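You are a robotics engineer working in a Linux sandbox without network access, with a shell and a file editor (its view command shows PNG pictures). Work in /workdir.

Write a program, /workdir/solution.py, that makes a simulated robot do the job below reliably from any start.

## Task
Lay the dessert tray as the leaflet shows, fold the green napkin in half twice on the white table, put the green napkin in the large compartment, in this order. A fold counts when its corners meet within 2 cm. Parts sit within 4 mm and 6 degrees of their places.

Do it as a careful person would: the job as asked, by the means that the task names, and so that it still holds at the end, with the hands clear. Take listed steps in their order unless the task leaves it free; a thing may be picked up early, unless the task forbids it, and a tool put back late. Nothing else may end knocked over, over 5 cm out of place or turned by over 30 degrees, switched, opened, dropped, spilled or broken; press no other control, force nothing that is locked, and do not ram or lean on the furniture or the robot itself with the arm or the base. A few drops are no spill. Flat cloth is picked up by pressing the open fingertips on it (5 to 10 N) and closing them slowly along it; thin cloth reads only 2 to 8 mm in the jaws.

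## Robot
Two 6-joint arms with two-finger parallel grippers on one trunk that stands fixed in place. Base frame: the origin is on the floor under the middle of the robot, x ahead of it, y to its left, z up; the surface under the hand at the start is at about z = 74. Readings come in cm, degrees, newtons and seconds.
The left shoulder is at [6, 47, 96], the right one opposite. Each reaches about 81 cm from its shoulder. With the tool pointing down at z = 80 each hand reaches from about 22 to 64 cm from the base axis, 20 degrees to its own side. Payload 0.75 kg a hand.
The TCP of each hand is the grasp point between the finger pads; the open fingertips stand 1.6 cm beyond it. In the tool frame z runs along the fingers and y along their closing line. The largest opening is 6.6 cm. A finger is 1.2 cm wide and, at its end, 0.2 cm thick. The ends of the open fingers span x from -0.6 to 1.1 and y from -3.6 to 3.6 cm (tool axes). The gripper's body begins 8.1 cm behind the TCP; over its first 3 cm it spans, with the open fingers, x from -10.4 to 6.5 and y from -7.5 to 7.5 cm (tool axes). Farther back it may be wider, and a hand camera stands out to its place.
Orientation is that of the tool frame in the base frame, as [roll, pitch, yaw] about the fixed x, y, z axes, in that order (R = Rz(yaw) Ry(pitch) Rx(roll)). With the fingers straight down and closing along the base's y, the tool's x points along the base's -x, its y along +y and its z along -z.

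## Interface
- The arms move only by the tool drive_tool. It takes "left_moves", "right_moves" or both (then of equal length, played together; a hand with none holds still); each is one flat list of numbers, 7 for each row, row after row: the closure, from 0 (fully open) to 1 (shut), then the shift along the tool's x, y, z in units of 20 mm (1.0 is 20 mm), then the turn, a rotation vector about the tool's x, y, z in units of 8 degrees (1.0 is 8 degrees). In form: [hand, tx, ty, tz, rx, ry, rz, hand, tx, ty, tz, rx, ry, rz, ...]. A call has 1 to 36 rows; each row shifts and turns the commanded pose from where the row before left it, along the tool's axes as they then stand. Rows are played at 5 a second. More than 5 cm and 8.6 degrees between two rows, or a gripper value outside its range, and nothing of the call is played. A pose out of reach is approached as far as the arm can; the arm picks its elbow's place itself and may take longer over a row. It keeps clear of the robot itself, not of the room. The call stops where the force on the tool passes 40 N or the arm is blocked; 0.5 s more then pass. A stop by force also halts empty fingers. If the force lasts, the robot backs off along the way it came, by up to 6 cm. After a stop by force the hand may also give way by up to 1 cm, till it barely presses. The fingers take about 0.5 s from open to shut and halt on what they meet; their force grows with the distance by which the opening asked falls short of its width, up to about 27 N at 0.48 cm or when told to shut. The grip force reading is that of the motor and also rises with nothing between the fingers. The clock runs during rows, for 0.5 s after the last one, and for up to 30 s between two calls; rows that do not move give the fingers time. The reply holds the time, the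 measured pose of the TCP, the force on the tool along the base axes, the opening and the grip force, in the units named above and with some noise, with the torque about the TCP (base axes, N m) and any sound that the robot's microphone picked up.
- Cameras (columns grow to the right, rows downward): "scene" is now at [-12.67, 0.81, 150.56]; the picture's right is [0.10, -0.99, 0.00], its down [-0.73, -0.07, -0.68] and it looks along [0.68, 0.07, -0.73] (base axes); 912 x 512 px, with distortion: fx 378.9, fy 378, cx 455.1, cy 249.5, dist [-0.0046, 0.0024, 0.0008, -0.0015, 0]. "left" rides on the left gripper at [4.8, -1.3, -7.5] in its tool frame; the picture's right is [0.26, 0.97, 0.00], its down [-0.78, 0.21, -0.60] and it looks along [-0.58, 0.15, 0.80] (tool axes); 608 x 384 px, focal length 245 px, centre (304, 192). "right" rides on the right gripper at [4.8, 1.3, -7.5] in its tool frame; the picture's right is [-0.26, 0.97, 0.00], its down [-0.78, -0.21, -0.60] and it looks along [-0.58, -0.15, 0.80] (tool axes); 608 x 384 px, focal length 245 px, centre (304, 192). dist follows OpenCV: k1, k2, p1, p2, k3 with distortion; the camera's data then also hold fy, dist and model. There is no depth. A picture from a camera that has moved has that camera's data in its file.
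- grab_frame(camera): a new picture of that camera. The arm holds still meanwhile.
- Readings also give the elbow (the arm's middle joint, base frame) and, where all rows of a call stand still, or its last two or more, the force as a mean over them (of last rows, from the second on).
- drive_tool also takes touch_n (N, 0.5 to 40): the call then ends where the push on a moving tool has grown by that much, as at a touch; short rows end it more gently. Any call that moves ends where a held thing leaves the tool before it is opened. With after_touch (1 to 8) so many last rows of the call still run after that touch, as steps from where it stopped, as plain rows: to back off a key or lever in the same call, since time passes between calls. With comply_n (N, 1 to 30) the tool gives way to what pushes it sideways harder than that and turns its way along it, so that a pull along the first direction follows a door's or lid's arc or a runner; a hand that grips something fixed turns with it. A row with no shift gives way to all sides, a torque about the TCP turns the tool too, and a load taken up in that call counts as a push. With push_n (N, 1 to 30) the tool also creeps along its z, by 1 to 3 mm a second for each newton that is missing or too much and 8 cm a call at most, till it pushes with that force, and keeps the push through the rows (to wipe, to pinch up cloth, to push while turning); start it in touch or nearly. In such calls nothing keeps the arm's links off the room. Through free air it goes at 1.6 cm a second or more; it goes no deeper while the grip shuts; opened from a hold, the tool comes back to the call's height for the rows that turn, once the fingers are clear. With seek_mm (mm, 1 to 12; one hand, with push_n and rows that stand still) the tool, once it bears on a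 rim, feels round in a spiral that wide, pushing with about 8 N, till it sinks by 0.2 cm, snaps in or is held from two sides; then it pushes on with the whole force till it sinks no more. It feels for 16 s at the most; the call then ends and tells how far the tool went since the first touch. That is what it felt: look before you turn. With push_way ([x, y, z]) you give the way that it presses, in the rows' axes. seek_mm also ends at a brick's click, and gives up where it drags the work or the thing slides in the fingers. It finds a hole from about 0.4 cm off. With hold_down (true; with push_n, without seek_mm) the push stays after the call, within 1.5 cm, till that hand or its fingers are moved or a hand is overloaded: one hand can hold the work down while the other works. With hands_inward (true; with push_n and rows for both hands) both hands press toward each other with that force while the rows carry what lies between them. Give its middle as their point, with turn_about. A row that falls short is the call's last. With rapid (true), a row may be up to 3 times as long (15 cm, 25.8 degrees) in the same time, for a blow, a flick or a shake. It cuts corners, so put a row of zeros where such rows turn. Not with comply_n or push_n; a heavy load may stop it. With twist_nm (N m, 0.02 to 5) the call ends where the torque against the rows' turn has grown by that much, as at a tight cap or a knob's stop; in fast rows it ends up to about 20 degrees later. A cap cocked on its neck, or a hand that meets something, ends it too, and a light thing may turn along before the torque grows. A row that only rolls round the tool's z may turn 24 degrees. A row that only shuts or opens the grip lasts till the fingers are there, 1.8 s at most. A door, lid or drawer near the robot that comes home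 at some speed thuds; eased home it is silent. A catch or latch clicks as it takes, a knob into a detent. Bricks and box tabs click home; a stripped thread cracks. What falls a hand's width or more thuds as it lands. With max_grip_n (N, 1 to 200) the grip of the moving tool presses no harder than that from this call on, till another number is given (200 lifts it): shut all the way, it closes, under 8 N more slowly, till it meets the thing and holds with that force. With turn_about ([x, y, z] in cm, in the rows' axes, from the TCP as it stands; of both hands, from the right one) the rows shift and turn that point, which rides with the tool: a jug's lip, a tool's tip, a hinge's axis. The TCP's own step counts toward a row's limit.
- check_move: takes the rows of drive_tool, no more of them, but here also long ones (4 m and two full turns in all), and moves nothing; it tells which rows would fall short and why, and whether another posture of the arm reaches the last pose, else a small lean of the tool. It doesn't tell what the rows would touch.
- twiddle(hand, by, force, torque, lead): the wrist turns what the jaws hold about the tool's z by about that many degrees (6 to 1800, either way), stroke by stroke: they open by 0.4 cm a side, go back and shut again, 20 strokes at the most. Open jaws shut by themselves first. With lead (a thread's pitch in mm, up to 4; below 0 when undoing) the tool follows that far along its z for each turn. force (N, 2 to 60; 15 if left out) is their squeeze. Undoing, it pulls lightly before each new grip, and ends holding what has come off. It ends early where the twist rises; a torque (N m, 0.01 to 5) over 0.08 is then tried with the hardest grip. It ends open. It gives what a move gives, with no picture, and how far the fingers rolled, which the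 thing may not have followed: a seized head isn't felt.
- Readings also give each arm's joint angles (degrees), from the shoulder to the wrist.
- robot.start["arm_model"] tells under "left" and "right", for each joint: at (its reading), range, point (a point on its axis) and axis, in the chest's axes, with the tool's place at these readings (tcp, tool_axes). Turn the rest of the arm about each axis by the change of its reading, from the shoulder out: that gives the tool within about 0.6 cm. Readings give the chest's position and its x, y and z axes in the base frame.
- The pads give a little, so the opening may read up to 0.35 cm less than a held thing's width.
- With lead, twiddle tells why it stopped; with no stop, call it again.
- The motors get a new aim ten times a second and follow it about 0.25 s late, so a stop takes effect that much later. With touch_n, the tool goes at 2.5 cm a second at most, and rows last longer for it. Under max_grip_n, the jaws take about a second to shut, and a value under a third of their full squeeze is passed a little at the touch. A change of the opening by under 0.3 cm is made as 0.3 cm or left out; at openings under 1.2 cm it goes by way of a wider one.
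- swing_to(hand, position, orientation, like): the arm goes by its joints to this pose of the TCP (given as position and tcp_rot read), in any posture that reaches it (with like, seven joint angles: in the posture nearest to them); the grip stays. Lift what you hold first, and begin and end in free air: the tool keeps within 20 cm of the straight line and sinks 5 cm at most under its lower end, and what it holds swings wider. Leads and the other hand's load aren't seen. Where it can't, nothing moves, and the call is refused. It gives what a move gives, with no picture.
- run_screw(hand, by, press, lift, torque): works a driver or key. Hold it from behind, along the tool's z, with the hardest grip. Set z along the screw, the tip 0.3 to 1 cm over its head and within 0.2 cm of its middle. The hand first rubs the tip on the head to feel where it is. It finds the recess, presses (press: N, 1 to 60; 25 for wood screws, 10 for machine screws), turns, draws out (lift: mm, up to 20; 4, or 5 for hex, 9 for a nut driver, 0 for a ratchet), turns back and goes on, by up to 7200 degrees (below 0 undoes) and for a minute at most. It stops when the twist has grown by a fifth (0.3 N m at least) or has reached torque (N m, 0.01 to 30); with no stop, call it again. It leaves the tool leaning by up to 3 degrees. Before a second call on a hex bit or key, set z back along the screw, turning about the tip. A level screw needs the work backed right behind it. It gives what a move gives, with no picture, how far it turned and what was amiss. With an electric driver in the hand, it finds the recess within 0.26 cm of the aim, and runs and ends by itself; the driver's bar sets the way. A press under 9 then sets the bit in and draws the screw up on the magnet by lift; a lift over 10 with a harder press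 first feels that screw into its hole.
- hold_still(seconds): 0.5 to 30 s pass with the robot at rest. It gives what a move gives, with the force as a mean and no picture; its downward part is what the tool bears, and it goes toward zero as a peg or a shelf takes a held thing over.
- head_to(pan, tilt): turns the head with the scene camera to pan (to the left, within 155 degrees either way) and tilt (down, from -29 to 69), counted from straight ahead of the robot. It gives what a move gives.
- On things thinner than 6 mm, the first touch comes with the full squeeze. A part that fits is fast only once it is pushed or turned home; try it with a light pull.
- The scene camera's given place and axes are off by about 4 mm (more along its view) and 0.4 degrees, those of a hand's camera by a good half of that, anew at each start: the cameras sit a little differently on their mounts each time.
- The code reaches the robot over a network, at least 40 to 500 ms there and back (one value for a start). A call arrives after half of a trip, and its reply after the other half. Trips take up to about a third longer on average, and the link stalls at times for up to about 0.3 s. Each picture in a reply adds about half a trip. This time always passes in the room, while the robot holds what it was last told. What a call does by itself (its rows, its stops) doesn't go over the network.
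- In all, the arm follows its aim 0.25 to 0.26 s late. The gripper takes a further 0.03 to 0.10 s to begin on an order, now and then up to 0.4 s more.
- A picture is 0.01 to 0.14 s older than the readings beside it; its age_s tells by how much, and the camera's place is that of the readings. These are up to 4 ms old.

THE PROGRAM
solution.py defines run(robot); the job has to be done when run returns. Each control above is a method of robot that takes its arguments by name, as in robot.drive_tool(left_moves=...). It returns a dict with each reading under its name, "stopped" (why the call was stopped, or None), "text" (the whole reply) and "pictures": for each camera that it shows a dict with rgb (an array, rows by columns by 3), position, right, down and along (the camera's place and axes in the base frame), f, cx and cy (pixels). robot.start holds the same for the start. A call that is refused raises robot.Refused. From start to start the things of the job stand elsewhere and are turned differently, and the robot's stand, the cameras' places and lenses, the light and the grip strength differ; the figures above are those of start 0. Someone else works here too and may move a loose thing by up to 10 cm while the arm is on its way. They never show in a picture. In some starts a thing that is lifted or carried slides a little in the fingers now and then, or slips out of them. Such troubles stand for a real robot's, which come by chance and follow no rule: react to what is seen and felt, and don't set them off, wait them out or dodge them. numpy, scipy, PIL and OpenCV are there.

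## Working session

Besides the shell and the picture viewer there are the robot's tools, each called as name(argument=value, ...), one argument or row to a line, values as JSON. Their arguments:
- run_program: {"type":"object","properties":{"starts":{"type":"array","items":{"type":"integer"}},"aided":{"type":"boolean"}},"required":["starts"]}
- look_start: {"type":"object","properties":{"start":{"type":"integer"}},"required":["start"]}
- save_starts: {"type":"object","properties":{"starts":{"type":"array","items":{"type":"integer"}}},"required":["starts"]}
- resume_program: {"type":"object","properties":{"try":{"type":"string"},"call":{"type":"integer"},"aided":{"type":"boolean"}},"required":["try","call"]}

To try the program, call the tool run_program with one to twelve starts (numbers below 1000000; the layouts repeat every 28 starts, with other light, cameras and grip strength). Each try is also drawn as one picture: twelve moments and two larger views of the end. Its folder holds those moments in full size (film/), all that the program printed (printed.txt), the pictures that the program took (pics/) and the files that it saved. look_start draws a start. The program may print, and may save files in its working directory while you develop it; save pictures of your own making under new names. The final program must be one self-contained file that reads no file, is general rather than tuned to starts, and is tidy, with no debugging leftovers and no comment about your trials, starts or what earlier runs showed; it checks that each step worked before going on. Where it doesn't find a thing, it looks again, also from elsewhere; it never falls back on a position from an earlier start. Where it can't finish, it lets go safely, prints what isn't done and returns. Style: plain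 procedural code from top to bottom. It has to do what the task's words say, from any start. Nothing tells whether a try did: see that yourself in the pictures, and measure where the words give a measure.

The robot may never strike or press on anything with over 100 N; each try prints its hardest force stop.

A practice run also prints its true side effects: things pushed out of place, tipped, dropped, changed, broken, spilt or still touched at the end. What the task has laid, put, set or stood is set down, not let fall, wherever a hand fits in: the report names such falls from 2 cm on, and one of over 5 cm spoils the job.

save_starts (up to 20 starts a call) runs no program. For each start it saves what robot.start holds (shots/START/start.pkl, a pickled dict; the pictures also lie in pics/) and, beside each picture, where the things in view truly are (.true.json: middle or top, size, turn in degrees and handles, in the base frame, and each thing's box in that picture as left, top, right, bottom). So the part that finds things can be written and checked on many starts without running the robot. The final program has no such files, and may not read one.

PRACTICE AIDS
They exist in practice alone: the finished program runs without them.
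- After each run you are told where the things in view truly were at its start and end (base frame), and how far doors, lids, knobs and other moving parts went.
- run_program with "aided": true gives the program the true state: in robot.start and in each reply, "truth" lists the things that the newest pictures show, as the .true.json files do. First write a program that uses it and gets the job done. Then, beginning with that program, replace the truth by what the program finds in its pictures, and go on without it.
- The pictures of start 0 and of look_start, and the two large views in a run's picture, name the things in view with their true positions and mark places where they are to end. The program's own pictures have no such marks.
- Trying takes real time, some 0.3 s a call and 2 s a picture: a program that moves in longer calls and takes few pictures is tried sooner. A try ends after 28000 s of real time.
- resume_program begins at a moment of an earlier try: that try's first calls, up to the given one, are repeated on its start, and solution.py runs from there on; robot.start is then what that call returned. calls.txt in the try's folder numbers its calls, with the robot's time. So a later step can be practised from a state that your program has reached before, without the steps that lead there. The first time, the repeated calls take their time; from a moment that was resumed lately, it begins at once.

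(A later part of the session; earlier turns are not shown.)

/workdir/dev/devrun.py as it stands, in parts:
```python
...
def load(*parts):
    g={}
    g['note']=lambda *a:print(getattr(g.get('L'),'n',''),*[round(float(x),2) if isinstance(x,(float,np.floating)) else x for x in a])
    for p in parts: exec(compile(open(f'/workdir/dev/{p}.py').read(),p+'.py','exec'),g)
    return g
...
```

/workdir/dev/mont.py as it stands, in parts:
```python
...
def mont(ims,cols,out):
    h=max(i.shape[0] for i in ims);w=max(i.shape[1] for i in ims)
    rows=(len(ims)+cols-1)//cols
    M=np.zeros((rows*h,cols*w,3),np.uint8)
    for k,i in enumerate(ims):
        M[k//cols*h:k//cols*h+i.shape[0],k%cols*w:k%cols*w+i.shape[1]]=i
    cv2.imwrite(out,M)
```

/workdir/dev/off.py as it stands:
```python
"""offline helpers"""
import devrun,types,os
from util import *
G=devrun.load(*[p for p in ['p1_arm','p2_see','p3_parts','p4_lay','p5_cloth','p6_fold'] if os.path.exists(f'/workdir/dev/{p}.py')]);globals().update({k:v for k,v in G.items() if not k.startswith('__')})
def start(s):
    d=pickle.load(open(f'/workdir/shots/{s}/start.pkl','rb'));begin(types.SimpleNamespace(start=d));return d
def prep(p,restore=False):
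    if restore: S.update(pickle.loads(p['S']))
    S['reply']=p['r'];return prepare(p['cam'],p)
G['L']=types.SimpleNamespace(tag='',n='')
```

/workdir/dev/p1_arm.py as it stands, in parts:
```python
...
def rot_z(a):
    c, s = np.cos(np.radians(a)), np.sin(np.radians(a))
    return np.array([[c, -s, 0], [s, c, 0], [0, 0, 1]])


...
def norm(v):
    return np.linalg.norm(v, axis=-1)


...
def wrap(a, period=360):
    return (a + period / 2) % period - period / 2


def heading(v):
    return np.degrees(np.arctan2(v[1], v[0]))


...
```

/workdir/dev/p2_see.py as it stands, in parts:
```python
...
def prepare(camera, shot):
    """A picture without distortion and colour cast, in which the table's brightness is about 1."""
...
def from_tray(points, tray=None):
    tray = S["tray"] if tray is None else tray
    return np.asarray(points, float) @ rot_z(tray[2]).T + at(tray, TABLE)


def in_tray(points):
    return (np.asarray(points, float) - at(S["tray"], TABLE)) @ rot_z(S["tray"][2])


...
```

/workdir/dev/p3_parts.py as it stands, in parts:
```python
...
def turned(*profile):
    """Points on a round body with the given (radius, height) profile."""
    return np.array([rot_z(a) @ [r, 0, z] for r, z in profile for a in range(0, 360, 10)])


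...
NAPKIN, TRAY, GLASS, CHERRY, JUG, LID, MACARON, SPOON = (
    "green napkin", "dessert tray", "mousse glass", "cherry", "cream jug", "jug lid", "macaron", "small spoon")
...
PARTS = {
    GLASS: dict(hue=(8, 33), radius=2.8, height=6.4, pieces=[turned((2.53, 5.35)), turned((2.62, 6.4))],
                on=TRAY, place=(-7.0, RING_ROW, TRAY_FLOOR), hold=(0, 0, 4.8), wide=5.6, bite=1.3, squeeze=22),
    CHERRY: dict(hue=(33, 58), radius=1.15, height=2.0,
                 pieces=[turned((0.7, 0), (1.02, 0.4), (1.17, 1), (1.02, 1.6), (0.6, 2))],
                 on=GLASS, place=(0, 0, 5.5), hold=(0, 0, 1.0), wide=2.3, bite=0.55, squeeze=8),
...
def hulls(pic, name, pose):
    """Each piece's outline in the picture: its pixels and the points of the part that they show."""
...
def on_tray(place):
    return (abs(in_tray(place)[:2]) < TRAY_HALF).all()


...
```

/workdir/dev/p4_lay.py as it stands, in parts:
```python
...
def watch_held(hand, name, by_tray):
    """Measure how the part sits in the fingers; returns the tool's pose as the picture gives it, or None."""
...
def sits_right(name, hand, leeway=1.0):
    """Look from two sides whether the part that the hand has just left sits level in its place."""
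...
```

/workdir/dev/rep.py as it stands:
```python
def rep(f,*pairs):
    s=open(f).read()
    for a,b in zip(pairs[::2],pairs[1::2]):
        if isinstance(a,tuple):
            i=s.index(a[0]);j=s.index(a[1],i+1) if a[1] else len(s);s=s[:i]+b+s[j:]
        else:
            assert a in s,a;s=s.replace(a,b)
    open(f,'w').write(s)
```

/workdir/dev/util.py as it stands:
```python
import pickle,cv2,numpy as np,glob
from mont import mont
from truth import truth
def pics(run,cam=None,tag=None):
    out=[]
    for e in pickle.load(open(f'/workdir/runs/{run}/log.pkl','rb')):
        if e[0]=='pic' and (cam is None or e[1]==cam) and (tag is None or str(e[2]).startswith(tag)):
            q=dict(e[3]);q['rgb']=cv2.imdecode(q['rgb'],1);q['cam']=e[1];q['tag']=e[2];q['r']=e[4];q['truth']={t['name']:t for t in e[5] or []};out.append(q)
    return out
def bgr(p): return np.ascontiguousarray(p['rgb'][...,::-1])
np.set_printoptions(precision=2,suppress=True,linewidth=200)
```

```bash
cd /workdir/dev; sed -n 72,282p p3_parts.py
```

```text
def match_part(pic, name, pose, reach):
    """Points on the part's outline, the pixels and normals at which they are seen, and how many are in view."""
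    outlines, points, normals = hulls(pic, name, pose), [], []
    inward = -1 if name == GLASS else 1
    for pixels, piece in outlines[1:] if name == JUG else outlines:
        pixels, piece = np.vstack([pixels, pixels[0]]), np.vstack([piece, piece[0]])
        run = np.diff(pixels, axis=0)
        length = np.r_[0, np.cumsum(norm(run) + 1e-6)]
        for t in np.linspace(0, length[-1], 48, endpoint=False):
            k = np.searchsorted(length, t, "right") - 1
            share = (t - length[k]) / (length[k + 1] - length[k])
            pixel = (pixels[k] + share * run[k]).tolist()
            if all(inward * cv2.pointPolygonTest(other, pixel, True) < 0.1 for other, _ in outlines):
                points.append(piece[k] + share * (piece[k + 1] - piece[k]))
                normals.append([run[k, 1], -run[k, 0]])
    if name == JUG:                             # its glazed belly mirrors the ground, but its mouth stands out
        angles = heading(pose[1].T @ (pic["eye"][0] - pose[0])) + np.arange(-70, 71, 7)
        mouth, along = lip(1.58, angles), unit(lip(1.58, angles + 1) - lip(1.58, angles - 1)) @ pose[1].T
        points += list(mouth)
        normals += list(across(pic, pose[0] + mouth @ pose[1].T, along, np.cross(UP, along))[1])
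    points, normals = np.array(points), unit(np.array(normals, float))
    pixels, n = project(pic, pose[0] + points @ pose[1].T), normals[:, None]
    in_view = sample(pic["fingers"], pixels + 3 * normals, 1) == 0
    mask = colour_mask(pic, name, 10, 0.15).astype(np.float32)
    tint = pic["rosy"] if name in (CHERRY, MACARON) else -pic["warm"]
    if name == GLASS:
        hue = np.median(wrap(sample(pic["hue"], (pixels + pixels.mean(0)) / 2)))
        tint = mask = colour_mask(pic, name, sheen=np.clip(hue - 22, 0, 24)).astype(np.float32)
    elif name != JUG:                           # highlights and the macaron's filling are no part of the outline
        size = int(min(0.4 * pic["lens"][0, 0] / norm(pose[0] - pic["eye"][0]), 12))
        tint = cv2.morphologyEx(tint, cv2.MORPH_CLOSE, np.ones((2 * size + 1,) * 2))

    def response(q):
        step = norm(np.stack([sample(c, q + n) - sample(c, q - n) for c in np.moveaxis(pic["rgb"], 2, 0)], -1))
        fading = np.clip((sample(tint, q - 2.5 * n) - sample(tint, q + 2.5 * n)) / 0.15 - 0.5, 0, 1)
        fading *= sample(mask, q - 2.5 * n) * (1 - 0.8 * (name == SPOON) * sample(mask, q + 3.5 * n))
        return step * fading * (sample(pic["fingers"], q + 3 * n, 1) == 0)

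    pixels, ok = snap(pixels, normals, reach, response, 0.012)
    return (points[ok], pixels[ok], normals[ok]), max(in_view.sum(), 12)


def fit_part(pics, name, pose, spread, reaches=(1.0, 0.5, 0.3, 0.15), axes=np.eye(3)):
    """Fit a part's outline; it may shift and turn by spread along and about the axes. Also tells how well."""
    middle = np.array(PARTS[name]["hold"], float)
    centre = pose[0] + pose[1] @ middle
    scale = pics[0]["lens"][0, 0] / norm(centre - pics[0]["eye"][0])
    x, spread = np.zeros(6), np.maximum(spread, 1e-3)

    def pose_of(x):
        R = rot_vec(axes @ x[3:]) @ pose[1]
        return centre + axes @ x[:3] - R @ middle, R

    for reach in np.maximum(np.array(reaches) * scale, 2.5):
        matches = [match_part(pic, name, pose_of(x), reach) for pic in pics]

        def residuals(x):
            p, R = pose_of(x)
            off = [misfit(pic, pic["eye"], p + points @ R.T, pixels, normals)
                   for pic, ((points, pixels, normals), _) in zip(pics, matches)]
            return np.r_[tamed(np.concatenate(off), reach / 4) / 2, x / spread]

        fit = least_squares(residuals, x, x_scale=spread, max_nfev=15)
        x = fit.x
    return pose_of(x), np.sum(abs(fit.fun[:-6]) < reach / 6) / sum(expected for _, expected in matches)


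def on_table(name):
    """How far a part that stands on a level may be from where it is thought to be."""
    return [1.0, 1.0, 0.1, 0, 0, 10.0 if name == SPOON else 0]


def bowl_contrast(pic, pose):
    """How much the strip beyond the spoon's handle differs from the ground to both sides of it."""
    def strip(v):
        points = [(u, v * (1 if u < 2.6 else 2), 0.6) for u in np.linspace(1.0, 5.6, 30)]
        return sample(pic["light"], project(pic, pose[0] + points @ pose[1].T), np.nan)

    left, right = strip(0.9), strip(-0.9)
    middle = np.array([strip(v) for v in np.linspace(-0.55, 0.55, 9)])
    differs = np.maximum(np.minimum(left, right) - middle, middle - np.maximum(left, right)).max(0)
    return np.mean(np.clip(np.nan_to_num(differs), 0, 0.15))


def find_spout(pic, pose):
    """The jug's pose, turned to where its blue lip leaves the circle; None if that is not clearly seen."""
    angles = np.arange(-20, 21, 4)

    def band(spout):
        points = np.array([lip(radius, angles, spout) for radius in (1.45, 1.74, 2.03)])
        pixels = project(pic, pose[0] + np.array([points @ (pose[1] @ rot_z(a)).T for a in range(360)]))
        blue = np.where(sample(pic["fingers"], pixels, 1) > 0, np.nan, np.clip(-sample(pic["warm"], pixels), 0, 0.7))
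        return 2 * blue[:, 1] - blue[:, 0] - blue[:, 2]

    gain = np.nan_to_num(band(0.4) - band(0)).mean(1)
    steep = unit(pic["eye"][0] - pose[0] - 5 * UP)[2] > 0.62
    return (pose[0], pose[1] @ rot_z(gain.argmax())) if steep and gain.max() > 0.12 else None


def search_part(pic, name, mask):
    """The pose at which the part's silhouette fits the mask best, and the fit from 0 to 1."""
    labels, _ = ndimage.label(mask)
    middle = np.vstack(PARTS[name]["pieces"]).mean(0)
    best = 0.0, None
    for k, box in enumerate(ndimage.find_objects(labels), 1):
        rows, columns = np.nonzero(labels[box] == k)
        pixel = np.array([columns.mean() + box[1].start, rows.mean() + box[0].start])
        centre = on_level(pic, pixel, TABLE + middle[2])
        if len(rows) < 20 or norm(centre[:2] - [50, 0]) > 75:
            continue
        for yaw in range(0, 180, 10) if name == SPOON else [0]:
            shape = silhouette(pic, name, standing(centre - rot_z(yaw) @ middle, yaw))
            x, y, w, h = cv2.boundingRect(shape)
            rim = max(2, int(0.2 * np.sqrt(shape.sum())))
            inner = np.pad(shape[y:y + h, x:x + w], rim)
            band = ndimage.binary_dilation(inner, iterations=rim) - inner.astype(float)
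            kernel = inner / max(inner.sum(), 1) - 0.8 * band / max(band.sum(), 1)
            anchor = np.clip(np.round(pixel).astype(int) - [x, y] + rim, 0, np.array(kernel.shape[::-1]) - 1)
            scores = cv2.filter2D((labels[box] == k).astype(float), -1, kernel, anchor=anchor.tolist(),
                                  borderType=cv2.BORDER_CONSTANT)
            if scores.max() > best[0]:
                row, column = np.unravel_index(scores.argmax(), scores.shape)
                found = on_level(pic, [column + box[1].start, row + box[0].start], TABLE + middle[2])
                best = scores.max(), standing(found - rot_z(yaw) @ middle, yaw)
    if best[1] is None:
        return None, 0.0
    pose, _ = fit_part([pic], name, best[1], np.multiply(on_table(name), [1, 1, 0, 1, 1, 1]), (0.6, 0.3))
    if name == SPOON:
        other = pose[0] + 2 * pose[1] @ at(middle, 0), pose[1] @ rot_z(180)
        pose = max(pose, other, key=lambda pose: bowl_contrast(pic, pose))
    return pose, best[0]


# ---------------------------------------------------------------- the table as a whole

# The leaflet's drawings, the three dark ones first, from the middle of its lower edge.
DRAWINGS = np.array([(0, 13.4, 22.8), (0, -0.3, 5.7), (0, -13.2, 5.3), (0, -2.5, 22.4), (0, -16, 22.1),
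                     (0, 12.7, 13.8), (0, -0.4, 13.7), (0, -11.7, 14.1), (0, 12.2, 5.8)])


def pixel_grid(pic):
    return np.stack(np.meshgrid(*map(np.arange, pic["light"].shape[::-1])), -1)


def find_table_edge(pic):
    """The x at which the table's top begins."""
    light = from_above(pic, pic["light"], TABLE)[:88, (MAP_XY[0, :, 1] > -10) & (MAP_XY[0, :, 1] < 45)]
    rise = np.median(light[2:] - light[:-2], axis=1)
    steep = np.flatnonzero(rise > min(0.05, rise.max() / 2))
    return MAP_XY[steep[-1], 0, 0]


def find_leaflet(pic):
    """The middle and heading of the leaflet's lower edge, from the pattern of its brown drawings."""
    ink = np.clip(pic["warm"], 0, 0.8) - np.log(pic["light"] + 0.06) * (pic["warm"] > 0.2)
    size = pic["lens"][0, 0] / 110
    spots = cv2.GaussianBlur(ink, (0, 0), 1.5 * size) - cv2.GaussianBlur(ink, (0, 0), 5 * size)
    feet = np.stack(np.mgrid[48:88:0.5, -30:50:0.5, TABLE:TABLE + 1], -1).reshape(-1, 1, 3)
    best = 0.2, None
    for facing in range(-24, 25):
        seen = sample(spots, project(pic, feet + DRAWINGS @ (rot_z(facing) @ rot_y(28)).T))
        scores = seen[:, :3].min(1) / 2 + seen.mean(1)
        if scores.max() > best[0]:
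            best = scores.max(), at(feet[scores.argmax(), 0], facing)
    return best[1]


def before_leaflet(points):
    """How far points lie in front of the leaflet's lower edge or to its side."""
    local = (points[..., :2] - S["leaflet"][:2]) @ rot_z(S["leaflet"][2])[:2, :2]
    return np.maximum(-local[..., 0], abs(local[..., 1]) - 21 - 0.3 * np.maximum(local[..., 0], 0))


def on_tray(place):
    return (abs(in_tray(place)[:2]) < TRAY_HALF).all()


def level(name, place):
    """The height of the part's foot when it stands at that place."""
    ground, under = TABLE + TRAY_FLOOR * on_tray(place), S["parts"].get(PARTS[name]["on"])
    return ground + (PARTS[name]["place"][2] if under and norm(under[0][:2] - place[:2]) < 1.8 else 0)


def find_parts(pic, names):
    """Search a picture for these parts, on the table or lying loose in the tray."""
    ground = on_level(pic, pixel_grid(pic), TABLE + 2)
    free = (before_leaflet(ground) > -2) & (ground[..., 0] > S["edge"] - 3) & (abs(ground[..., 1]) < 66)
    free &= ground[..., 0] < S["edge"] + 60
    for name, pose in S["parts"].items():
        if name not in names:
            free &= cv2.dilate(silhouette(pic, name, pose), np.ones((5, 5))) == 0
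    found = {}
    for name in sorted(names, key=lambda name: -PARTS[name]["height"]):
        masks = [ndimage.binary_closing(colour_mask(pic, name, 2, sheen=sheen) & free, np.ones((3, 3)),
                                        5 if name == JUG else 1) for sheen in ((0, 9, 20) if name == GLASS else (0,))]
        pose, score = max((search_part(pic, name, ndimage.binary_fill_holes(mask)) for mask in masks),
                          key=lambda result: result[1])
        if score > 0.5:
            ray = (pic["eye"][0] - pose[0]) / (pic["eye"][0][2] - TABLE)
            feet = [pose[0] + z * ray for z in (TRAY_FLOOR + PARTS[name]["place"][2], TRAY_FLOOR)]
            found[name] = next((p for p in feet if abs(level(name, p) - p[2]) < 0.1), pose[0]), pose[1]
            free &= cv2.dilate(silhouette(pic, name, pose), np.ones((3, 3))) == 0
    return found


# ---------------------------------------------------------------- calibration

def adjust(pics, sightings):
    """Find the errors of arms and cameras, and the places of things, that explain all that was seen.

    A sighting is a picture's number, a thing's name and the thing's matches in that picture.
```

```bash
cd /workdir/dev; cat > t5.py <<'E'
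from off import *
import sys,re
name=sys.argv[1]
for s in (1,3,6,10,18,21,22):
  run=f'058_start{s}';log=pickle.load(open(f'/workdir/runs/{run}/log.pkl','rb'));O=open(f'/workdir/runs/{run}/out.txt').read().split('\n')
  P={e[3]['n']:e for e in log if e[0]=='pic'};print('==',s);plan=''
  for l in O:
    if ' PLAN '+name in l: plan=l.split('[')[1].split(']')[0]
    if ' down ' in l: down=l.split()[-1]
    if ' grasp off' in l: go=l.split('off')[1]
    if ' width' in l: w=l.split()[-1]
    if ' sits '+name in l:
        n=int(l.split()[0]);e=P[n];T={t['name']:t for t in e[5]};t=T[TRAY];tray=np.r_[t['centre'][:2],t['yaw']]
        c=np.array(T[name]['centre']);nom=from_tray(PARTS[GLASS if name==CHERRY else name]['place'],tray)
        yaw=0
        prev=[q for k,q in P.items() if k<n and 'watch_held' in q[3]['who']][-1];S.update(pickle.loads(prev[3]['S']));S['reply']=prev[4];R=tcp(prev[1])[1];F=rot_z(heading(-R[:,0]))
        seen=np.array([float(v) for v in l.split('[')[1].split(']')[0].split()])
        print(n,plan or 'recheck','| seen',(seen@F)[:2],'true',((c-nom)@F)[:2],'to glass',((c-T[GLASS]['centre'])@F)[:2] if name==CHERRY else '',*(('down',down,'w',w) if plan else ()));plan=''
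E
python t5.py cherry
```

```text
== 1
174 -30 195   0 | seen [0.22 0.45] true [0.29 0.5 ] to glass [0.23 0.34] down 0.11 w 2.16
211 -20  75   0 | seen [-0.24 -0.2 ] true [-0.21 -0.12] to glass [-0.22 -0.28] down -0.01 w 2.16
253   0 105   0 | seen [-0.35  0.21] true [-0.32  0.22] to glass [-0.3   0.41] down -0.13 w 2.16
296   0 105   0 | seen [0.04 0.6 ] true [0.08 0.64] to glass [0.07 0.44] down 0.1 w 2.16
334 10 15  0 | seen [ 0.04 -0.28] true [ 0.04 -0.23] to glass [ 0.17 -0.38] down 0.06 w 2.16
374   0 180   0 | seen [-0.32  0.2 ] true [-0.41  0.18] to glass [-0.57  0.29] down -0.05 w 2.16
422   0 180   0 | seen [-0.19  0.  ] true [-0.23  0.04] to glass [-0.4   0.15] down 0.05 w 2.16
717 recheck | seen [0.24 0.16] true [0.15 0.18] to glass [0.33 0.26]
== 3
138  0 30  0 | seen [-0.09  0.06] true [0.03 0.04] to glass [-0.06  0.08] down -0.08 w 2.16
405 recheck | seen [-0.09  0.44] true [-0.09  0.37] to glass [-0.02  0.51]
410 recheck | seen [-0.12  0.51] true [-0.09  0.37] to glass [-0.02  0.51]
448   0 285   0 | seen [-0.15  0.41] true [-0.18  0.48] to glass [-0.25  0.34] down -0.1 w 2.13
485   0 225   0 | seen [-0.33 -0.2 ] true [-0.31 -0.17] to glass [-0.47 -0.18] down -0.04 w 2.13
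516  0 90  0 | seen [-0.1   0.03] true [-0.07  0.14] to glass [-0.1  -0.01] down 0.01 w 2.13
== 6
173   0 270   0 | seen [-0.17 -0.18] true [-0.15 -0.21] to glass [-0.12 -0.19] down 0.02 w 2.17
207   0 135   0 | seen [-0.14  0.23] true [-0.21  0.2 ] to glass [-0.18  0.22] down 0.19 w 2.15
240   0 150   0 | seen [0.06 0.06] true [ 0.07 -0.03] to glass [ 0.1  -0.01] down 0.04 w 2.15
427 recheck | seen [-0.07 -0.08] true [ 0.11 -0.15] to glass [-0.08 -0.12]
== 10
112   0 255   0 | seen [-0.16  0.05] true [-0.28  0.08] to glass [-0.1  -0.02] down 0.02 w 2.09
379 recheck | seen [0.09 0.02] true [ 0.25 -0.24] to glass [-0.  -0.1]
== 18
158 10 15  0 | seen [-0.14 -0.04] true [-0.18  0.09] to glass [-0.27 -0.07] down -0.15 w 2.14
411 recheck | seen [ 0.17 -0.39] true [ 0.12 -0.45] to glass [ 0.19 -0.5 ]
416 recheck | seen [ 0.17 -0.43] true [ 0.12 -0.45] to glass [ 0.19 -0.5 ]
456 0 0 0 | seen [-0.    0.15] true [0.03 0.17] to glass [-0.02  0.14] down -0.12 w 2.14
== 21
231   0 255   0 | seen [-0.24  0.09] true [-0.26  0.09] to glass [-0.28  0.1 ] down -0.1 w 2.14
272   0 255   0 | seen [-0.02 -0.05] true [-0.1  -0.07] to glass [-0.13 -0.06] down 0.04 w 2.14
486 recheck | seen [ 0.2  -0.04] true [0.14 0.04] to glass [ 0.21 -0.06]
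== 22
116 -20 210   0 | seen [0.13 0.21] true [0.04 0.26] to glass [-0.02  0.14] down 0.23 w 2.17
151   0 150   0 | seen [-0.23  0.3 ] true [-0.25  0.43] to glass [-0.29  0.56] down 0.05 w 2.13
187   0 315   0 | seen [-0.38 -0.03] true [-0.37  0.2 ] to glass [-0.44  0.07] down -0.09 w 2.13
220   0 330   0 | seen [-0.06  0.29] true [-0.12  0.3 ] to glass [-0.15  0.16] down -0.08 w 2.13
257   0 225   0 | seen [-0.37 -0.06] true [-0.39  0.  ] to glass [-0.43  0.13] down -0.01 w 2.13
291   0 225   0 | seen [-0.16  0.08] true [-0.21  0.07] to glass [-0.28 -0.05] down -0.06 w 2.13
490 recheck | seen [-0.22 -0.01] true [-0.2 -0.1] to glass [-0.26 -0.25]
```

```bash
cd /workdir/dev; cat > t6.py <<'E'
from off import *
import sys,re
name=sys.argv[1]
for s in (1,2,3,6,7,10,12,18,21,22,24):
  run=f'058_start{s}';log=pickle.load(open(f'/workdir/runs/{run}/log.pkl','rb'))
  for i,e in enumerate(log):
    if e[0]=='drive_tool' and e[2].endswith('put>set_jaws>drive'):
        j=max(k for k in range(i) if log[k][0]=='pic');nx=min(k for k in range(i,len(log)) if log[k][0]=='pic')
        T={t['name']:t for t in log[j][5]};T2={t['name']:t for t in log[nx][5]}
        S.update(pickle.loads(log[j][3]['S']));S['reply']=log[j][4];h=log[j][1];p0,R0=tcp(h);c=np.array(T[name]['centre'])
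        if norm(c-p0)>3 or not on_tray(c) : continue
        t=T[TRAY];tray=np.r_[t['centre'][:2],t['yaw']];nom=from_tray(PARTS[GLASS if name==CHERRY else name]['place'],tray)+[0,0,6.5 if name==CHERRY else PARTS[name]['height']/2]
        F=rot_z(heading(-R0[:,0]));S['reply']=log[i-1][3];p1,R1=tcp(h);c1=p1+R1@R0.T@(c-p0)
        f=[q[3][h+'_force'][2] for q in log[j+1:i+1]]
        print(s,e[4],'held',(c-nom)@F,'release',(c1-nom)@F,'moved',(T2[name]['centre']-c1)@F,'glass',((np.array(T2[GLASS]['centre'])-T[GLASS]['centre'])@F)[:2].round(1),'f',f[-4:])
E
python t6.py cherry | cut -c1-170
```

```text
1 169 held [0.22 0.31 0.2 ] release [ 0.09  0.29 -0.49] moved [0.2  0.21 0.49] glass [0.1 0.2] f [12.9, 13.4, 7.6, 6.3]
1 206 held [-0.11 -0.12  0.8 ] release [-0.24 -0.18  0.14] moved [ 0.03  0.07 -0.14] glass [0. 0.] f [4.2, 4.3, 3.3, 0.9]
1 248 held [-0.32  0.22  1.  ] release [-0.35  0.22  0.03] moved [ 0.03 -0.01 -0.03] glass [-0.1 -0. ] f [4.7, 3.6, 4.7, 4.9]
1 291 held [-0.12  0.17  0.8 ] release [0.03 0.36 0.2 ] moved [ 0.05  0.28 -0.2 ] glass [-0.   0.3] f [4.5, 5.0, 3.0, 4.3]
1 329 held [ 0.02 -0.13  0.8 ] release [ 0.02 -0.15  0.09] moved [ 0.02 -0.08 -0.09] glass [0. 0.] f [3.8, 5.2, 4.5]
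1 369 held [-0.33 -0.    0.9 ] release [-0.39  0.13  0.03] moved [-0.02  0.05 -0.03] glass [0. 0.] f [5.7, 6.0, 4.7, 3.5]
1 417 held [-0.1  -0.01  1.  ] release [-0.15  0.02  0.27] moved [-0.09  0.02 -0.27] glass [0. 0.] f [4.6, 5.2, 3.0, 1.4]
2 198 held [0.07 0.08 1.1 ] release [0.05 0.11 0.21] moved [-0.03  0.05 -0.21] glass [0. 0.] f [2.3, 3.0, 4.2, -0.3]
3 133 held [0.05 0.18 0.9 ] release [-0.02  0.07 -0.04] moved [ 0.05 -0.03  0.04] glass [0. 0.] f [4.2, 2.9, 4.7, 1.3]
3 443 held [0.07 0.14 1.  ] release [-0.12  0.21  0.14] moved [-0.06  0.27 -0.14] glass [0. 0.] f [6.7, 6.0, 5.5, 4.5]
3 480 held [-0.26 -0.04  0.8 ] release [-0.24 -0.15  0.01] moved [-0.07 -0.02 -0.01] glass [0. 0.] f [5.2, 6.5, 4.3, 4.5]
3 511 held [-0.07  0.14  1.1 ] release [-0.15  0.15  0.23] moved [ 0.08 -0.01 -0.23] glass [0. 0.] f [6.0, 5.7, 6.2, 4.3]
6 168 held [-0.13 -0.01  0.8 ] release [-0.21  0.03  0.13] moved [ 0.06 -0.25 -0.13] glass [0. 0.] f [2.8, 5.0, 5.0, 3.6]
6 202 held [-0.01  0.18  1.  ] release [-0.17  0.18  0.37] moved [-0.04  0.01 -0.37] glass [0. 0.] f [4.2, 5.3, 3.5, 3.2]
6 235 held [-0.03 -0.02  1.1 ] release [-0.03 -0.12  0.31] moved [ 0.1   0.09 -0.31] glass [0. 0.] f [4.8, 3.9, 4.4, 3.5]
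7 183 held [-0.18  0.06  0.8 ] release [-0.18  0.1   0.28] moved [ 0.01 -0.04 -0.28] glass [0. 0.] f [3.7, 3.6, -1.3]
10 107 held [-0.3   0.17  1.1 ] release [-0.3   0.16  0.28] moved [ 0.03 -0.09 -0.28] glass [0. 0.] f [4.8, 5.8, 4.4, 0.9]
12 111 held [-0.16  0.07  0.6 ] release [-0.13  0.1  -0.06] moved [0.03 0.04 0.06] glass [0. 0.] f [3.8, 4.4, 3.3, 0.4]
18 153 held [-0.04  0.12  1.  ] release [-0.19  0.08  0.01] moved [ 0.01  0.01 -0.01] glass [0. 0.] f [1.8, 3.1, 6.6, 1.2]
18 451 held [-0.14  0.29  0.7 ] release [ 0.   -0.03  0.01] moved [ 0.03  0.2  -0.01] glass [ 0.1 -0.1] f [4.8, 4.9, 8.0, 5.2]
21 226 held [-0.16  0.06  0.9 ] release [-0.25  0.07 -0.01] moved [-0.    0.02  0.01] glass [0. 0.] f [4.0, 5.5, 4.7, 3.9]
21 267 held [-0.07  0.03  0.6 ] release [-0.13 -0.04  0.09] moved [ 0.03 -0.02 -0.09] glass [0. 0.] f [6.2, 4.2, 4.5, 4.7]
22 111 held [0.13 0.2  0.5 ] release [ 0.04  0.03 -0.08] moved [0.01 0.23 0.08] glass [0.  0.2] f [8.8, 12.3, 4.5, 5.3]
22 146 held [-0.14  0.35  0.9 ] release [-0.23  0.43  0.24] moved [-0.02 -0.   -0.24] glass [0. 0.] f [2.9, 3.8, 4.2, 4.7]
22 182 held [-0.29  0.14  1.  ] release [-0.36  0.24  0.13] moved [-0.01 -0.04 -0.13] glass [0. 0.] f [4.7, 5.0, 3.8, 3.7]
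22 215 held [-0.06  0.17  1.1 ] release [-0.13  0.24  0.15] moved [ 0.02  0.06 -0.15] glass [0. 0.] f [5.2, 4.6, 4.8, 4.7]
22 252 held [-0.22  0.23  0.9 ] release [-0.3   0.15  0.19] moved [-0.09 -0.15 -0.19] glass [0. 0.] f [3.6, 2.5, 4.4, 1.1]
22 286 held [-0.16  0.16  0.9 ] release [-0.22  0.1   0.14] moved [ 0.01 -0.03 -0.14] glass [0. 0.] f [3.8, 4.6, 4.4, 3.4]
24 140 held [-0.02  0.01  1.  ] release [ 0.02 -0.01 -0.  ] moved [0.06 0.03 0.  ] glass [0. 0.] f [5.3, 4.3, 5.7, 3.4]
```

```bash
cd /workdir/dev; cat > t7.py <<'E'
from off import *
import sys,re
name=CHERRY;G['note']=lambda *a:0;ims=[]
for s in (1,2,3,6,7,10,12,18,21,22,24):
  run=f'058_start{s}';log=pickle.load(open(f'/workdir/runs/{run}/log.pkl','rb'));start(s)
  for i,e in enumerate(log):
    if e[0]=='drive_tool' and e[2].endswith('put>set_jaws>drive'):
        j=max(k for k in range(i) if log[k][0]=='pic');T={t['name']:t for t in log[j][5]}
        S.update(pickle.loads(log[j][3]['S']));S['reply']=log[j][4];h=log[j][1];p0,R0=tcp(h);c=np.array(T[name]['centre'])
        if norm(c-p0)>3 or not on_tray(c) : continue
        q=dict(log[j][3]);q['rgb']=cv2.imdecode(q['rgb'],1);pic=prepare(h,q);G['look']=lambda h:pic
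        before=S['held'][0]+S['held'][1]@[0,0,1]
        r=watch_held(h,name,True)
        if r is None: print(s,e[4],'none');continue
        p,R=r;hc=S['held'][0]+S['held'][1]@[0,0,1]
        t=T[TRAY];tray=np.r_[t['centre'][:2],t['yaw']];F=rot_z(heading(-R0[:,0]))
        est=from_tray(in_tray(p+R@hc),tray)
        print(s,e[4],'true-est',(c-est)@F,'held',before,hc,'glass true-est',((T[GLASS]['centre']-from_tray(in_tray(S['parts'][GLASS][0]),tray))@F)[:2])
        if len(ims)<24 and (s!=1 or e[4]<300):
            im=cv2.resize(np.ascontiguousarray(q['rgb'][...,::-1]),None,fx=2,fy=2);px=hulls(pic,name,(p+R@S['held'][0],R@S['held'][1]))[0][0];cv2.polylines(im,[np.int32(2*px+1)],True,(0,255,0),1);x,y=np.int32(2*px.mean(0));ims.append(im[y-110:y+90,x-100:x+100])
mont(ims,8,'a.png')
E
python t7.py | cut -c1-170
```

```text
1 169 true-est [ 0.25  0.41 -0.5 ] held [ 0.53 -0.29  0.98] [ 0.51 -0.3   0.98] glass true-est [0.05 0.09]
1 206 true-est [-0.08  0.18  0.25] held [ 0.28 -0.14  0.96] [ 0.25 -0.1   1.  ] glass true-est [0.04 0.3 ]
1 248 true-est [-0.16  0.03  0.21] held [ 0.05 -0.09  1.07] [ 0.01 -0.09  1.08] glass true-est [ 0.11 -0.28]
1 291 true-est [-0.01  0.26  0.16] held [ 0.36 -0.08  0.86] [ 0.37 -0.13  0.87] glass true-est [0.16 0.01]
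1 329 true-est [-0.14  0.16  0.07] held [ 0.29 -0.01  1.01] [ 0.27 -0.02  1.04] glass true-est [-0.13  0.28]
1 369 true-est [-0.15 -0.03  0.14] held [ 0.17 -0.08  1.11] [ 0.16 -0.1   1.12] glass true-est [ 0.2  -0.24]
1 417 true-est [-0.13  0.03  0.29] held [ 0.29 -0.09  1.1 ] [ 0.26 -0.09  1.12] glass true-est [ 0.2  -0.24]
2 198 true-est [-0.08  0.    0.29] held [ 0.37 -0.08  0.95] [ 0.34 -0.08  0.99] glass true-est [-0.01 -0.08]
3 133 true-est [0.   0.18 0.09] held [ 0.18 -0.11  0.86] [ 0.15 -0.15  0.88] glass true-est [0.08 0.01]
3 443 true-est [-0.07  0.16  0.29] held [ 0.28 -0.15  1.04] [ 0.24 -0.16  1.1 ] glass true-est [0.05 0.08]
3 480 true-est [-0.02  0.09  0.1 ] held [ 0.31 -0.1   1.11] [ 0.36 -0.13  1.09] glass true-est [ 0.1 -0. ]
3 511 true-est [-0.18  0.14  0.27] held [ 0.24 -0.09  1.13] [ 0.22 -0.09  1.18] glass true-est [0.03 0.1 ]
6 168 true-est [-0.12 -0.07  0.17] held [ 0.45 -0.06  1.02] [ 0.44 -0.07  1.08] glass true-est [ 0.05 -0.03]
6 202 true-est [-0.21  0.03  0.27] held [ 0.06 -0.1   1.16] [ 0.02 -0.11  1.23] glass true-est [ 0.05 -0.03]
6 235 true-est [-0.2  -0.05  0.33] held [ 0.36 -0.09  1.01] [ 0.33 -0.09  1.06] glass true-est [ 0.05 -0.03]
7 183 true-est [-0.21 -0.01  0.28] held [ 0.07 -0.09  0.96] [ 0.03 -0.08  1.03] glass true-est [-0.05 -0.11]
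10 107 true-est [-0.25  0.13  0.33] held [ 0.52 -0.12  1.04] [ 0.53 -0.11  1.06] glass true-est [-0.06  0.07]
12 111 true-est [-0.06  0.11  0.1 ] held [ 0.38 -0.12  0.98] [ 0.41 -0.12  0.99] glass true-est [0.02 0.05]
18 153 true-est [-0.16  0.17  0.22] held [ 0.46 -0.05  1.  ] [ 0.47 -0.06  0.98] glass true-est [0.02 0.17]
18 451 true-est [-0.16  0.21  0.19] held [ 0.13 -0.16  1.13] [ 0.14 -0.16  1.19] glass true-est [0.03 0.01]
21 226 true-est [-0.19  0.02  0.14] held [ 0.27 -0.06  0.96] [ 0.26 -0.05  0.99] glass true-est [-0.02 -0.07]
21 267 true-est [-0.25  0.03  0.1 ] held [ 0.12 -0.08  1.  ] [ 0.12 -0.08  1.02] glass true-est [-0.02 -0.07]
22 111 true-est [ 0.1  0.2 -0.3] held [ 0.67 -0.21  0.97] [ 0.68 -0.2   0.99] glass true-est [ 0.03 -0.01]
22 146 true-est [-0.1   0.16  0.24] held [ 0.16 -0.12  1.18] [ 0.16 -0.1   1.24] glass true-est [ 0.1  -0.19]
22 182 true-est [-0.27  0.1   0.28] held [ 0.25 -0.08  1.18] [ 0.18 -0.04  1.22] glass true-est [0.06 0.21]
22 215 true-est [-0.26  0.11  0.28] held [ 0.39 -0.08  1.  ] [ 0.37 -0.09  1.05] glass true-est [0.01 0.22]
22 252 true-est [-0.07  0.19  0.26] held [ 0.25 -0.12  1.14] [ 0.26 -0.11  1.2 ] glass true-est [ 0.11 -0.19]
22 286 true-est [-0.24  0.09  0.25] held [ 0.46 -0.08  1.05] [ 0.39 -0.09  1.1 ] glass true-est [0.06 0.21]
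24 140 true-est [-0.05  0.09  0.18] held [ 0.27 -0.16  1.08] [ 0.27 -0.14  1.15] glass true-est [0.07 0.08]
```

View /workdir/dev/a.png

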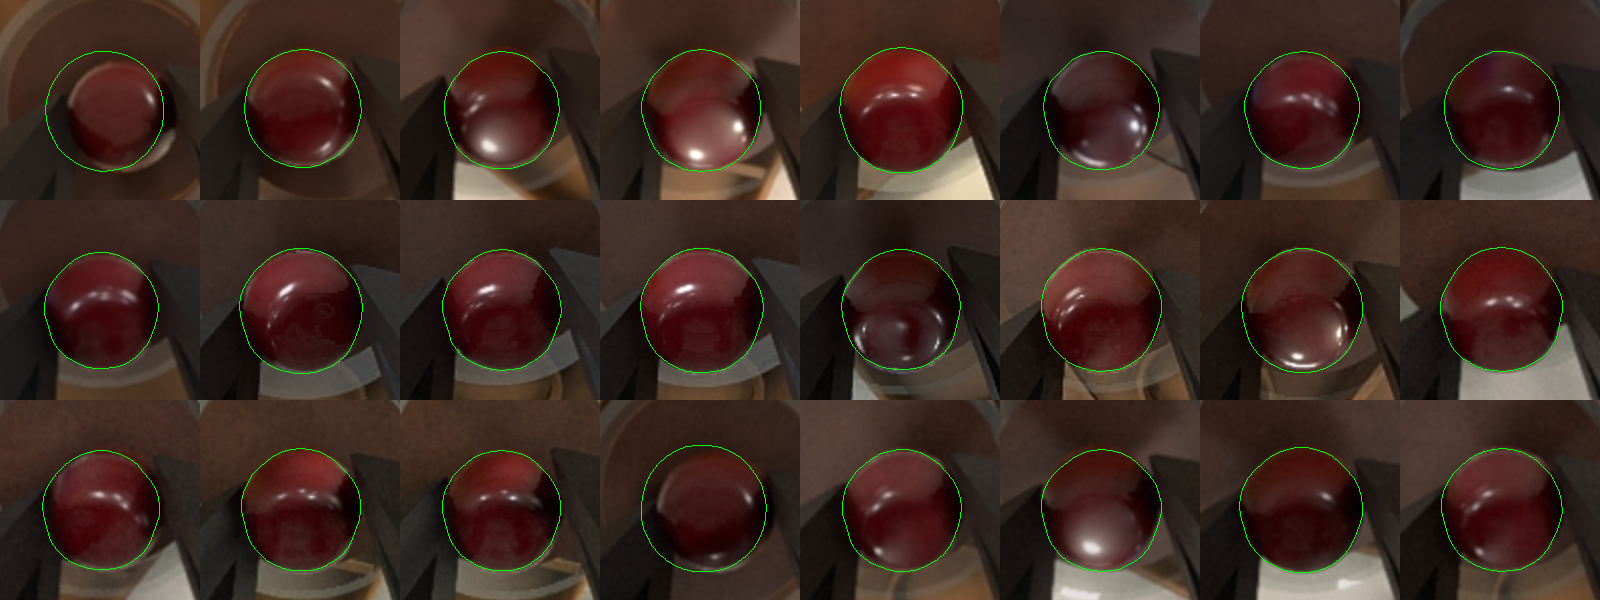

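```bash
cd /workdir/dev; python - <<'E'
from rep import rep
rep('p3_parts.py','turned((0.7, 0), (1.02, 0.4), (1.17, 1), (1.02, 1.6), (0.6, 2))','turned((0.66, 0.02), (0.99, 0.42), (1.13, 1), (0.99, 1.58), (0.58, 1.97))')
rep('t7.py','name=CHERRY;','name=sys.argv[1];A=[];',"hc=S['held'][0]+S['held'][1]@[0,0,1]","hc=S['held'][0]+S['held'][1]@[0,0,PARTS[name]['height']/2]",
"if norm(c-p0)>3 or","if norm(c-p0)>3.3 or",
("        print(s,e[4],'true-est'","        if len(ims)"),"        A.append(np.r_[s,(c-est)@F,hc[1],np.degrees(np.arcsin(-R[2,0]))])\n","mont(ims,8,'a.png')","A=np.array(A);print(name,len(A),'median',np.median(A,0)[1:5],'mad',1.5*np.median(abs(A-np.median(A,0)),0)[1:5]);name==CHERRY or print(A)")
E
python t7.py cherry & python t7.py macaron; wait;  python t7.py 'small spoon'; sed -i 's/for s in (1,3,6,10,18,21,22)/for s in (1,3,6,7,10,12,18,21,22,24)/' t5.py; python t5.py 'small spoon' | grep -v == | cut -c1-90;  python t5.py macaron | grep -v == | cut -c1-90
```

```text
macaron 10 median [-0.02 -0.01  0.04 -0.03] mad [0.13 0.05 0.06 0.02]
[[  1.    -0.06  -0.07  -0.02  -0.01  10.87]
 [  3.    -0.02  -0.04   0.03  -0.03  20.13]
 [  6.     0.12  -0.11  -0.18  -0.04  19.76]
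 [  7.     0.12   0.02   0.07  -0.03  -0.65]
 [ 10.    -0.12   0.06   0.04  -0.04   0.75]
 [ 12.    -0.04  -0.02   0.04  -0.04  21.15]
 [ 18.    -0.14   0.     0.06  -0.02   0.1 ]
 [ 21.     0.07   0.03   0.09   0.03 -20.62]
 [ 22.     0.07   0.09  -0.07  -0.02  -0.35]
 [ 24.    -0.02  -0.01   0.11  -0.05  29.92]]
cherry 29 median [-0.09  0.08  0.17 -0.07] mad [0.11 0.1  0.07 0.02]
small spoon 12 median [-0.06  0.03 -0.03 -0.05] mad [0.15 0.03 0.03 0.03]
[[ 1.   -0.28  0.03 -0.25 -0.01  9.56]
 [ 1.   -0.12  0.14 -0.01 -0.03  0.09]
 [ 1.   -0.08 -0.01 -0.05 -0.03 -0.08]
 [ 3.    0.05 -0.02 -0.09 -0.05 -0.15]
 [ 6.   -0.28  0.03 -0.04 -0.08  0.4 ]
 [ 7.   -0.2   0.02 -0.01 -0.06  9.7 ]
 [10.    0.03  0.03  0.03 -0.07 -0.44]
 [12.    0.01  0.02 -0.03 -0.07 -0.21]
 [18.   -0.22  0.07  0.19 -0.05 10.04]
 [21.    0.06  0.06 -0.03 -0.04 10.93]
 [22.    0.03  0.08 -0.02 -0.02 -0.35]
 [24.   -0.04  0.05 -0.05 -0.09  0.31]]
627 10  0  0 | seen [-0.27  0.13] true [-0.4   0.08] to glass  down 0.24 w 1.1
669 0 0 0 | seen [0.44 0.01] true [0.2  0.02] to glass  down 0.02 w 1.1
704 0 0 0 | seen [ 0.02 -0.01] true [-0.21 -0.03] to glass  down 0.06 w 1.1
737 recheck | seen [-0.1  -0.05] true [-0.21 -0.03] to glass 
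311 0 0 0 | seen [-0.06 -0.  ] true [ 0.01 -0.05] to glass  down 0.04 w 1.11
398   0 180   0 | seen [-0.16  0.04] true [-0.32  0.07] to glass  down 0.03 w 1.1
489 10  0  0 | seen [0.19 0.13] true [-0.12  0.1 ] to glass  down 0.07 w 1.09
350   0 180   0 | seen [-0.02  0.  ] true [0.06 0.1 ] to glass  down 0.04 w 1.1
510 recheck | seen [ 0.03 -0.09] true [-0.18 -0.05] to glass 
288 0 0 0 | seen [0.08 0.2 ] true [0.07 0.28] to glass  down 0.12 w 1.12
362  10 180   0 | seen [-0.26 -0.04] true [-0.4  0. ] to glass  down -0.05 w 1.11
591 recheck | seen [0.56 0.11] true [0.34 0.07] to glass 
597 recheck | seen [-0.1 -0.4] true [0.34 0.07] to glass 
443 10  0  0 | seen [-0.22  0.07] true [0.04 0.13] to glass  down 0.06 w 1.09
477   0 180   0 | seen [ 0.07 -0.19] true [ 0.12 -0.03] to glass  down 0.06 w 1.1
313 0 0 8 | seen [0.   0.15] true [0.04 0.17] to glass  down 0.07 w 1.11
562 10 30  0 | seen [-0.17 -0.01] true [-0.22 -0.04] to glass  down 0.06 w 3.3
732 recheck | seen [-0.16 -0.04] true [-0.22 -0.03] to glass 
271 20 45  0 | seen [ 0.04 -0.18] true [ 0.03 -0.36] to glass  down -0.0 w 3.32
360 20 45  0 | seen [ 0.15 -0.24] true [ 0.04 -0.2 ] to glass  down 0.21 w 3.29
425   0 255   0 | seen [0. 0.] true [0.06 0.08] to glass  down 0.02 w 3.33
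265  0 15  0 | seen [ 0.03 -0.03] true [-0.04 -0.03] to glass  down 0.01 w 3.34
505 recheck | seen [ 0.01 -0.02] true [-0.08 -0.09] to glass 
246 20 45  0 | seen [0.01 0.1 ] true [0.03 0.11] to glass  down 0.06 w 3.3
323   0 255   0 | seen [-0.1   0.08] true [-0.2  -0.02] to glass  down 0.01 w 3.3
586 recheck | seen [ 0.03 -0.21] true [ 0.06 -0.22] to glass 
395 -20 240   0 | seen [-0.08 -0.05] true [ 0.05 -0.04] to glass  down -0.03 w 3.3
438   0 105   0 | seen [ 0.08 -0.14] true [ 0.14 -0.11] to glass  down 0.06 w 3.31
274 30 45  0 | seen [-0.02 -0.1 ] true [-0.11 -0.12] to glass  down -0.05 w 3.29
```

```bash
cd /workdir/dev; cat > t8.py <<'E'
"""replay sits_right offline"""
from off import *
import sys
name=sys.argv[1];ims=[];A=[]
def true_tray(T):
    t=T[TRAY];return np.r_[t['centre'][:2],t['yaw']]
for s in [int(a) for a in sys.argv[2].split(',')]:
  run=f'058_start{s}';O=open(f'/workdir/runs/{run}/out.txt').read().split('\n');start(s)
  P=[e for e in pickle.load(open(f'/workdir/runs/{run}/log.pkl','rb')) if e[0]=='pic']
  for l in [l for l in O if ' sits '+name in l][:int(os.environ.get('N',9))]:
    k=[e[3]['n'] for e in P].index(int(l.split()[0]));Q=[P[k-1],P[k]];S.update(pickle.loads(Q[0][3]['S']));got=[];out=[]
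    def look(h):
        e=Q.pop(0);S['reply']=e[4];q=dict(e[3]);q['rgb']=cv2.imdecode(q['rgb'],1);pic=prepare(e[1],q);got.append((pic,q));return pic
    G.update(look=look,travel=lambda *a:0,set_jaws=lambda *a:0,side_view=lambda *a:(0,0),note=lambda *a:out.append(a))
    T={t['name']:t for t in P[k][5]};ok=sits_right(name,P[k][1]);tray=true_tray(T);m=PARTS[name]['on'] if PARTS[name]['on']!=TRAY else name
    true=((np.array(T[name]['centre'])-from_tray(PARTS[m]['place'],tray))@rot_z(tray[2]))[:2];seen=(in_tray(S['parts'][name][0])-PARTS[m]['place'])[:2]
    print(s,l.split()[0],ok,'seen',seen,'true',true,round(wrap(T[name]['yaw']-tray[2])),[np.round(x,2).tolist() for x in out[-1][2::2]]);A.append(seen-true)
    for pic,q in got:
        z=float(os.environ.get('Z',2));im=cv2.resize(np.ascontiguousarray(q['rgb'][...,::-1]),None,fx=z,fy=z)
        for px,_ in hulls(pic,name,S['parts'][name]): cv2.polylines(im,[np.int32(z*px+z/2)],True,(0,255,0),1)
        ims.append(cv2.putText(cv2.getRectSubPix(im,(280,280),tuple(map(float,z*px.mean(0)))),f"{s} {q['n']}",(3,14),0,.5,(0,255,255),1))
print('mean',np.mean(A,0),'sd',np.std(A,0));mont(ims[:24],6,'a.png')
E
python t8.py 'small spoon' 1,6,7,18,21
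```

```text
1 627 False seen [-0.27  0.12] true [-0.4   0.08] 0 [[-0.28, 0.1, 0.08], 0.45, -0.07, 0.74]
1 669 False seen [0.45 0.02] true [0.2  0.03] 1 [[0.44, 0.06, 0.08], 0.32, 1.52, 0.8]
1 704 True seen [ 0.02 -0.01] true [-0.21 -0.04] 1 [[0.02, -0.01, 0.04], 0.95, 1.42, 0.8]
1 737 True seen [-0.09 -0.05] true [-0.21 -0.04] 1 [[-0.09, -0.06, 0.11], 0.48, 1.36, 0.78]
6 398 True seen [ 0.17 -0.05] true [ 0.32 -0.07] 0 [[-0.07, -0.15, 0.06], 0.31, 0.58, 0.85]
7 489 True seen [0.2  0.13] true [-0.12  0.1 ] 0 [[0.14, -0.19, -0.14], 1.82, 0.95, 0.84]
18 362 True seen [0.26 0.03] true [0.4 0. ] 0 [[-0.26, -0.04, 0.11], 0.04, 0.15, 0.89]
18 591 False seen [0.56 0.11] true [0.34 0.07] 0 [[0.02, -0.57, 0.23], 1.1, -0.28, 0.68]
18 597 False seen [-0.11 -0.4 ] true [0.34 0.07] 0 [[-0.38, 0.16, -0.42], 1.39, 0.07, 0.48]
21 443 True seen [-0.21  0.07] true [0.04 0.13] 1 [[0.11, 0.2, 0.2], 0.84, 0.75, 0.82]
mean [ 0.03 -0.03] sd [0.24 0.15]
```

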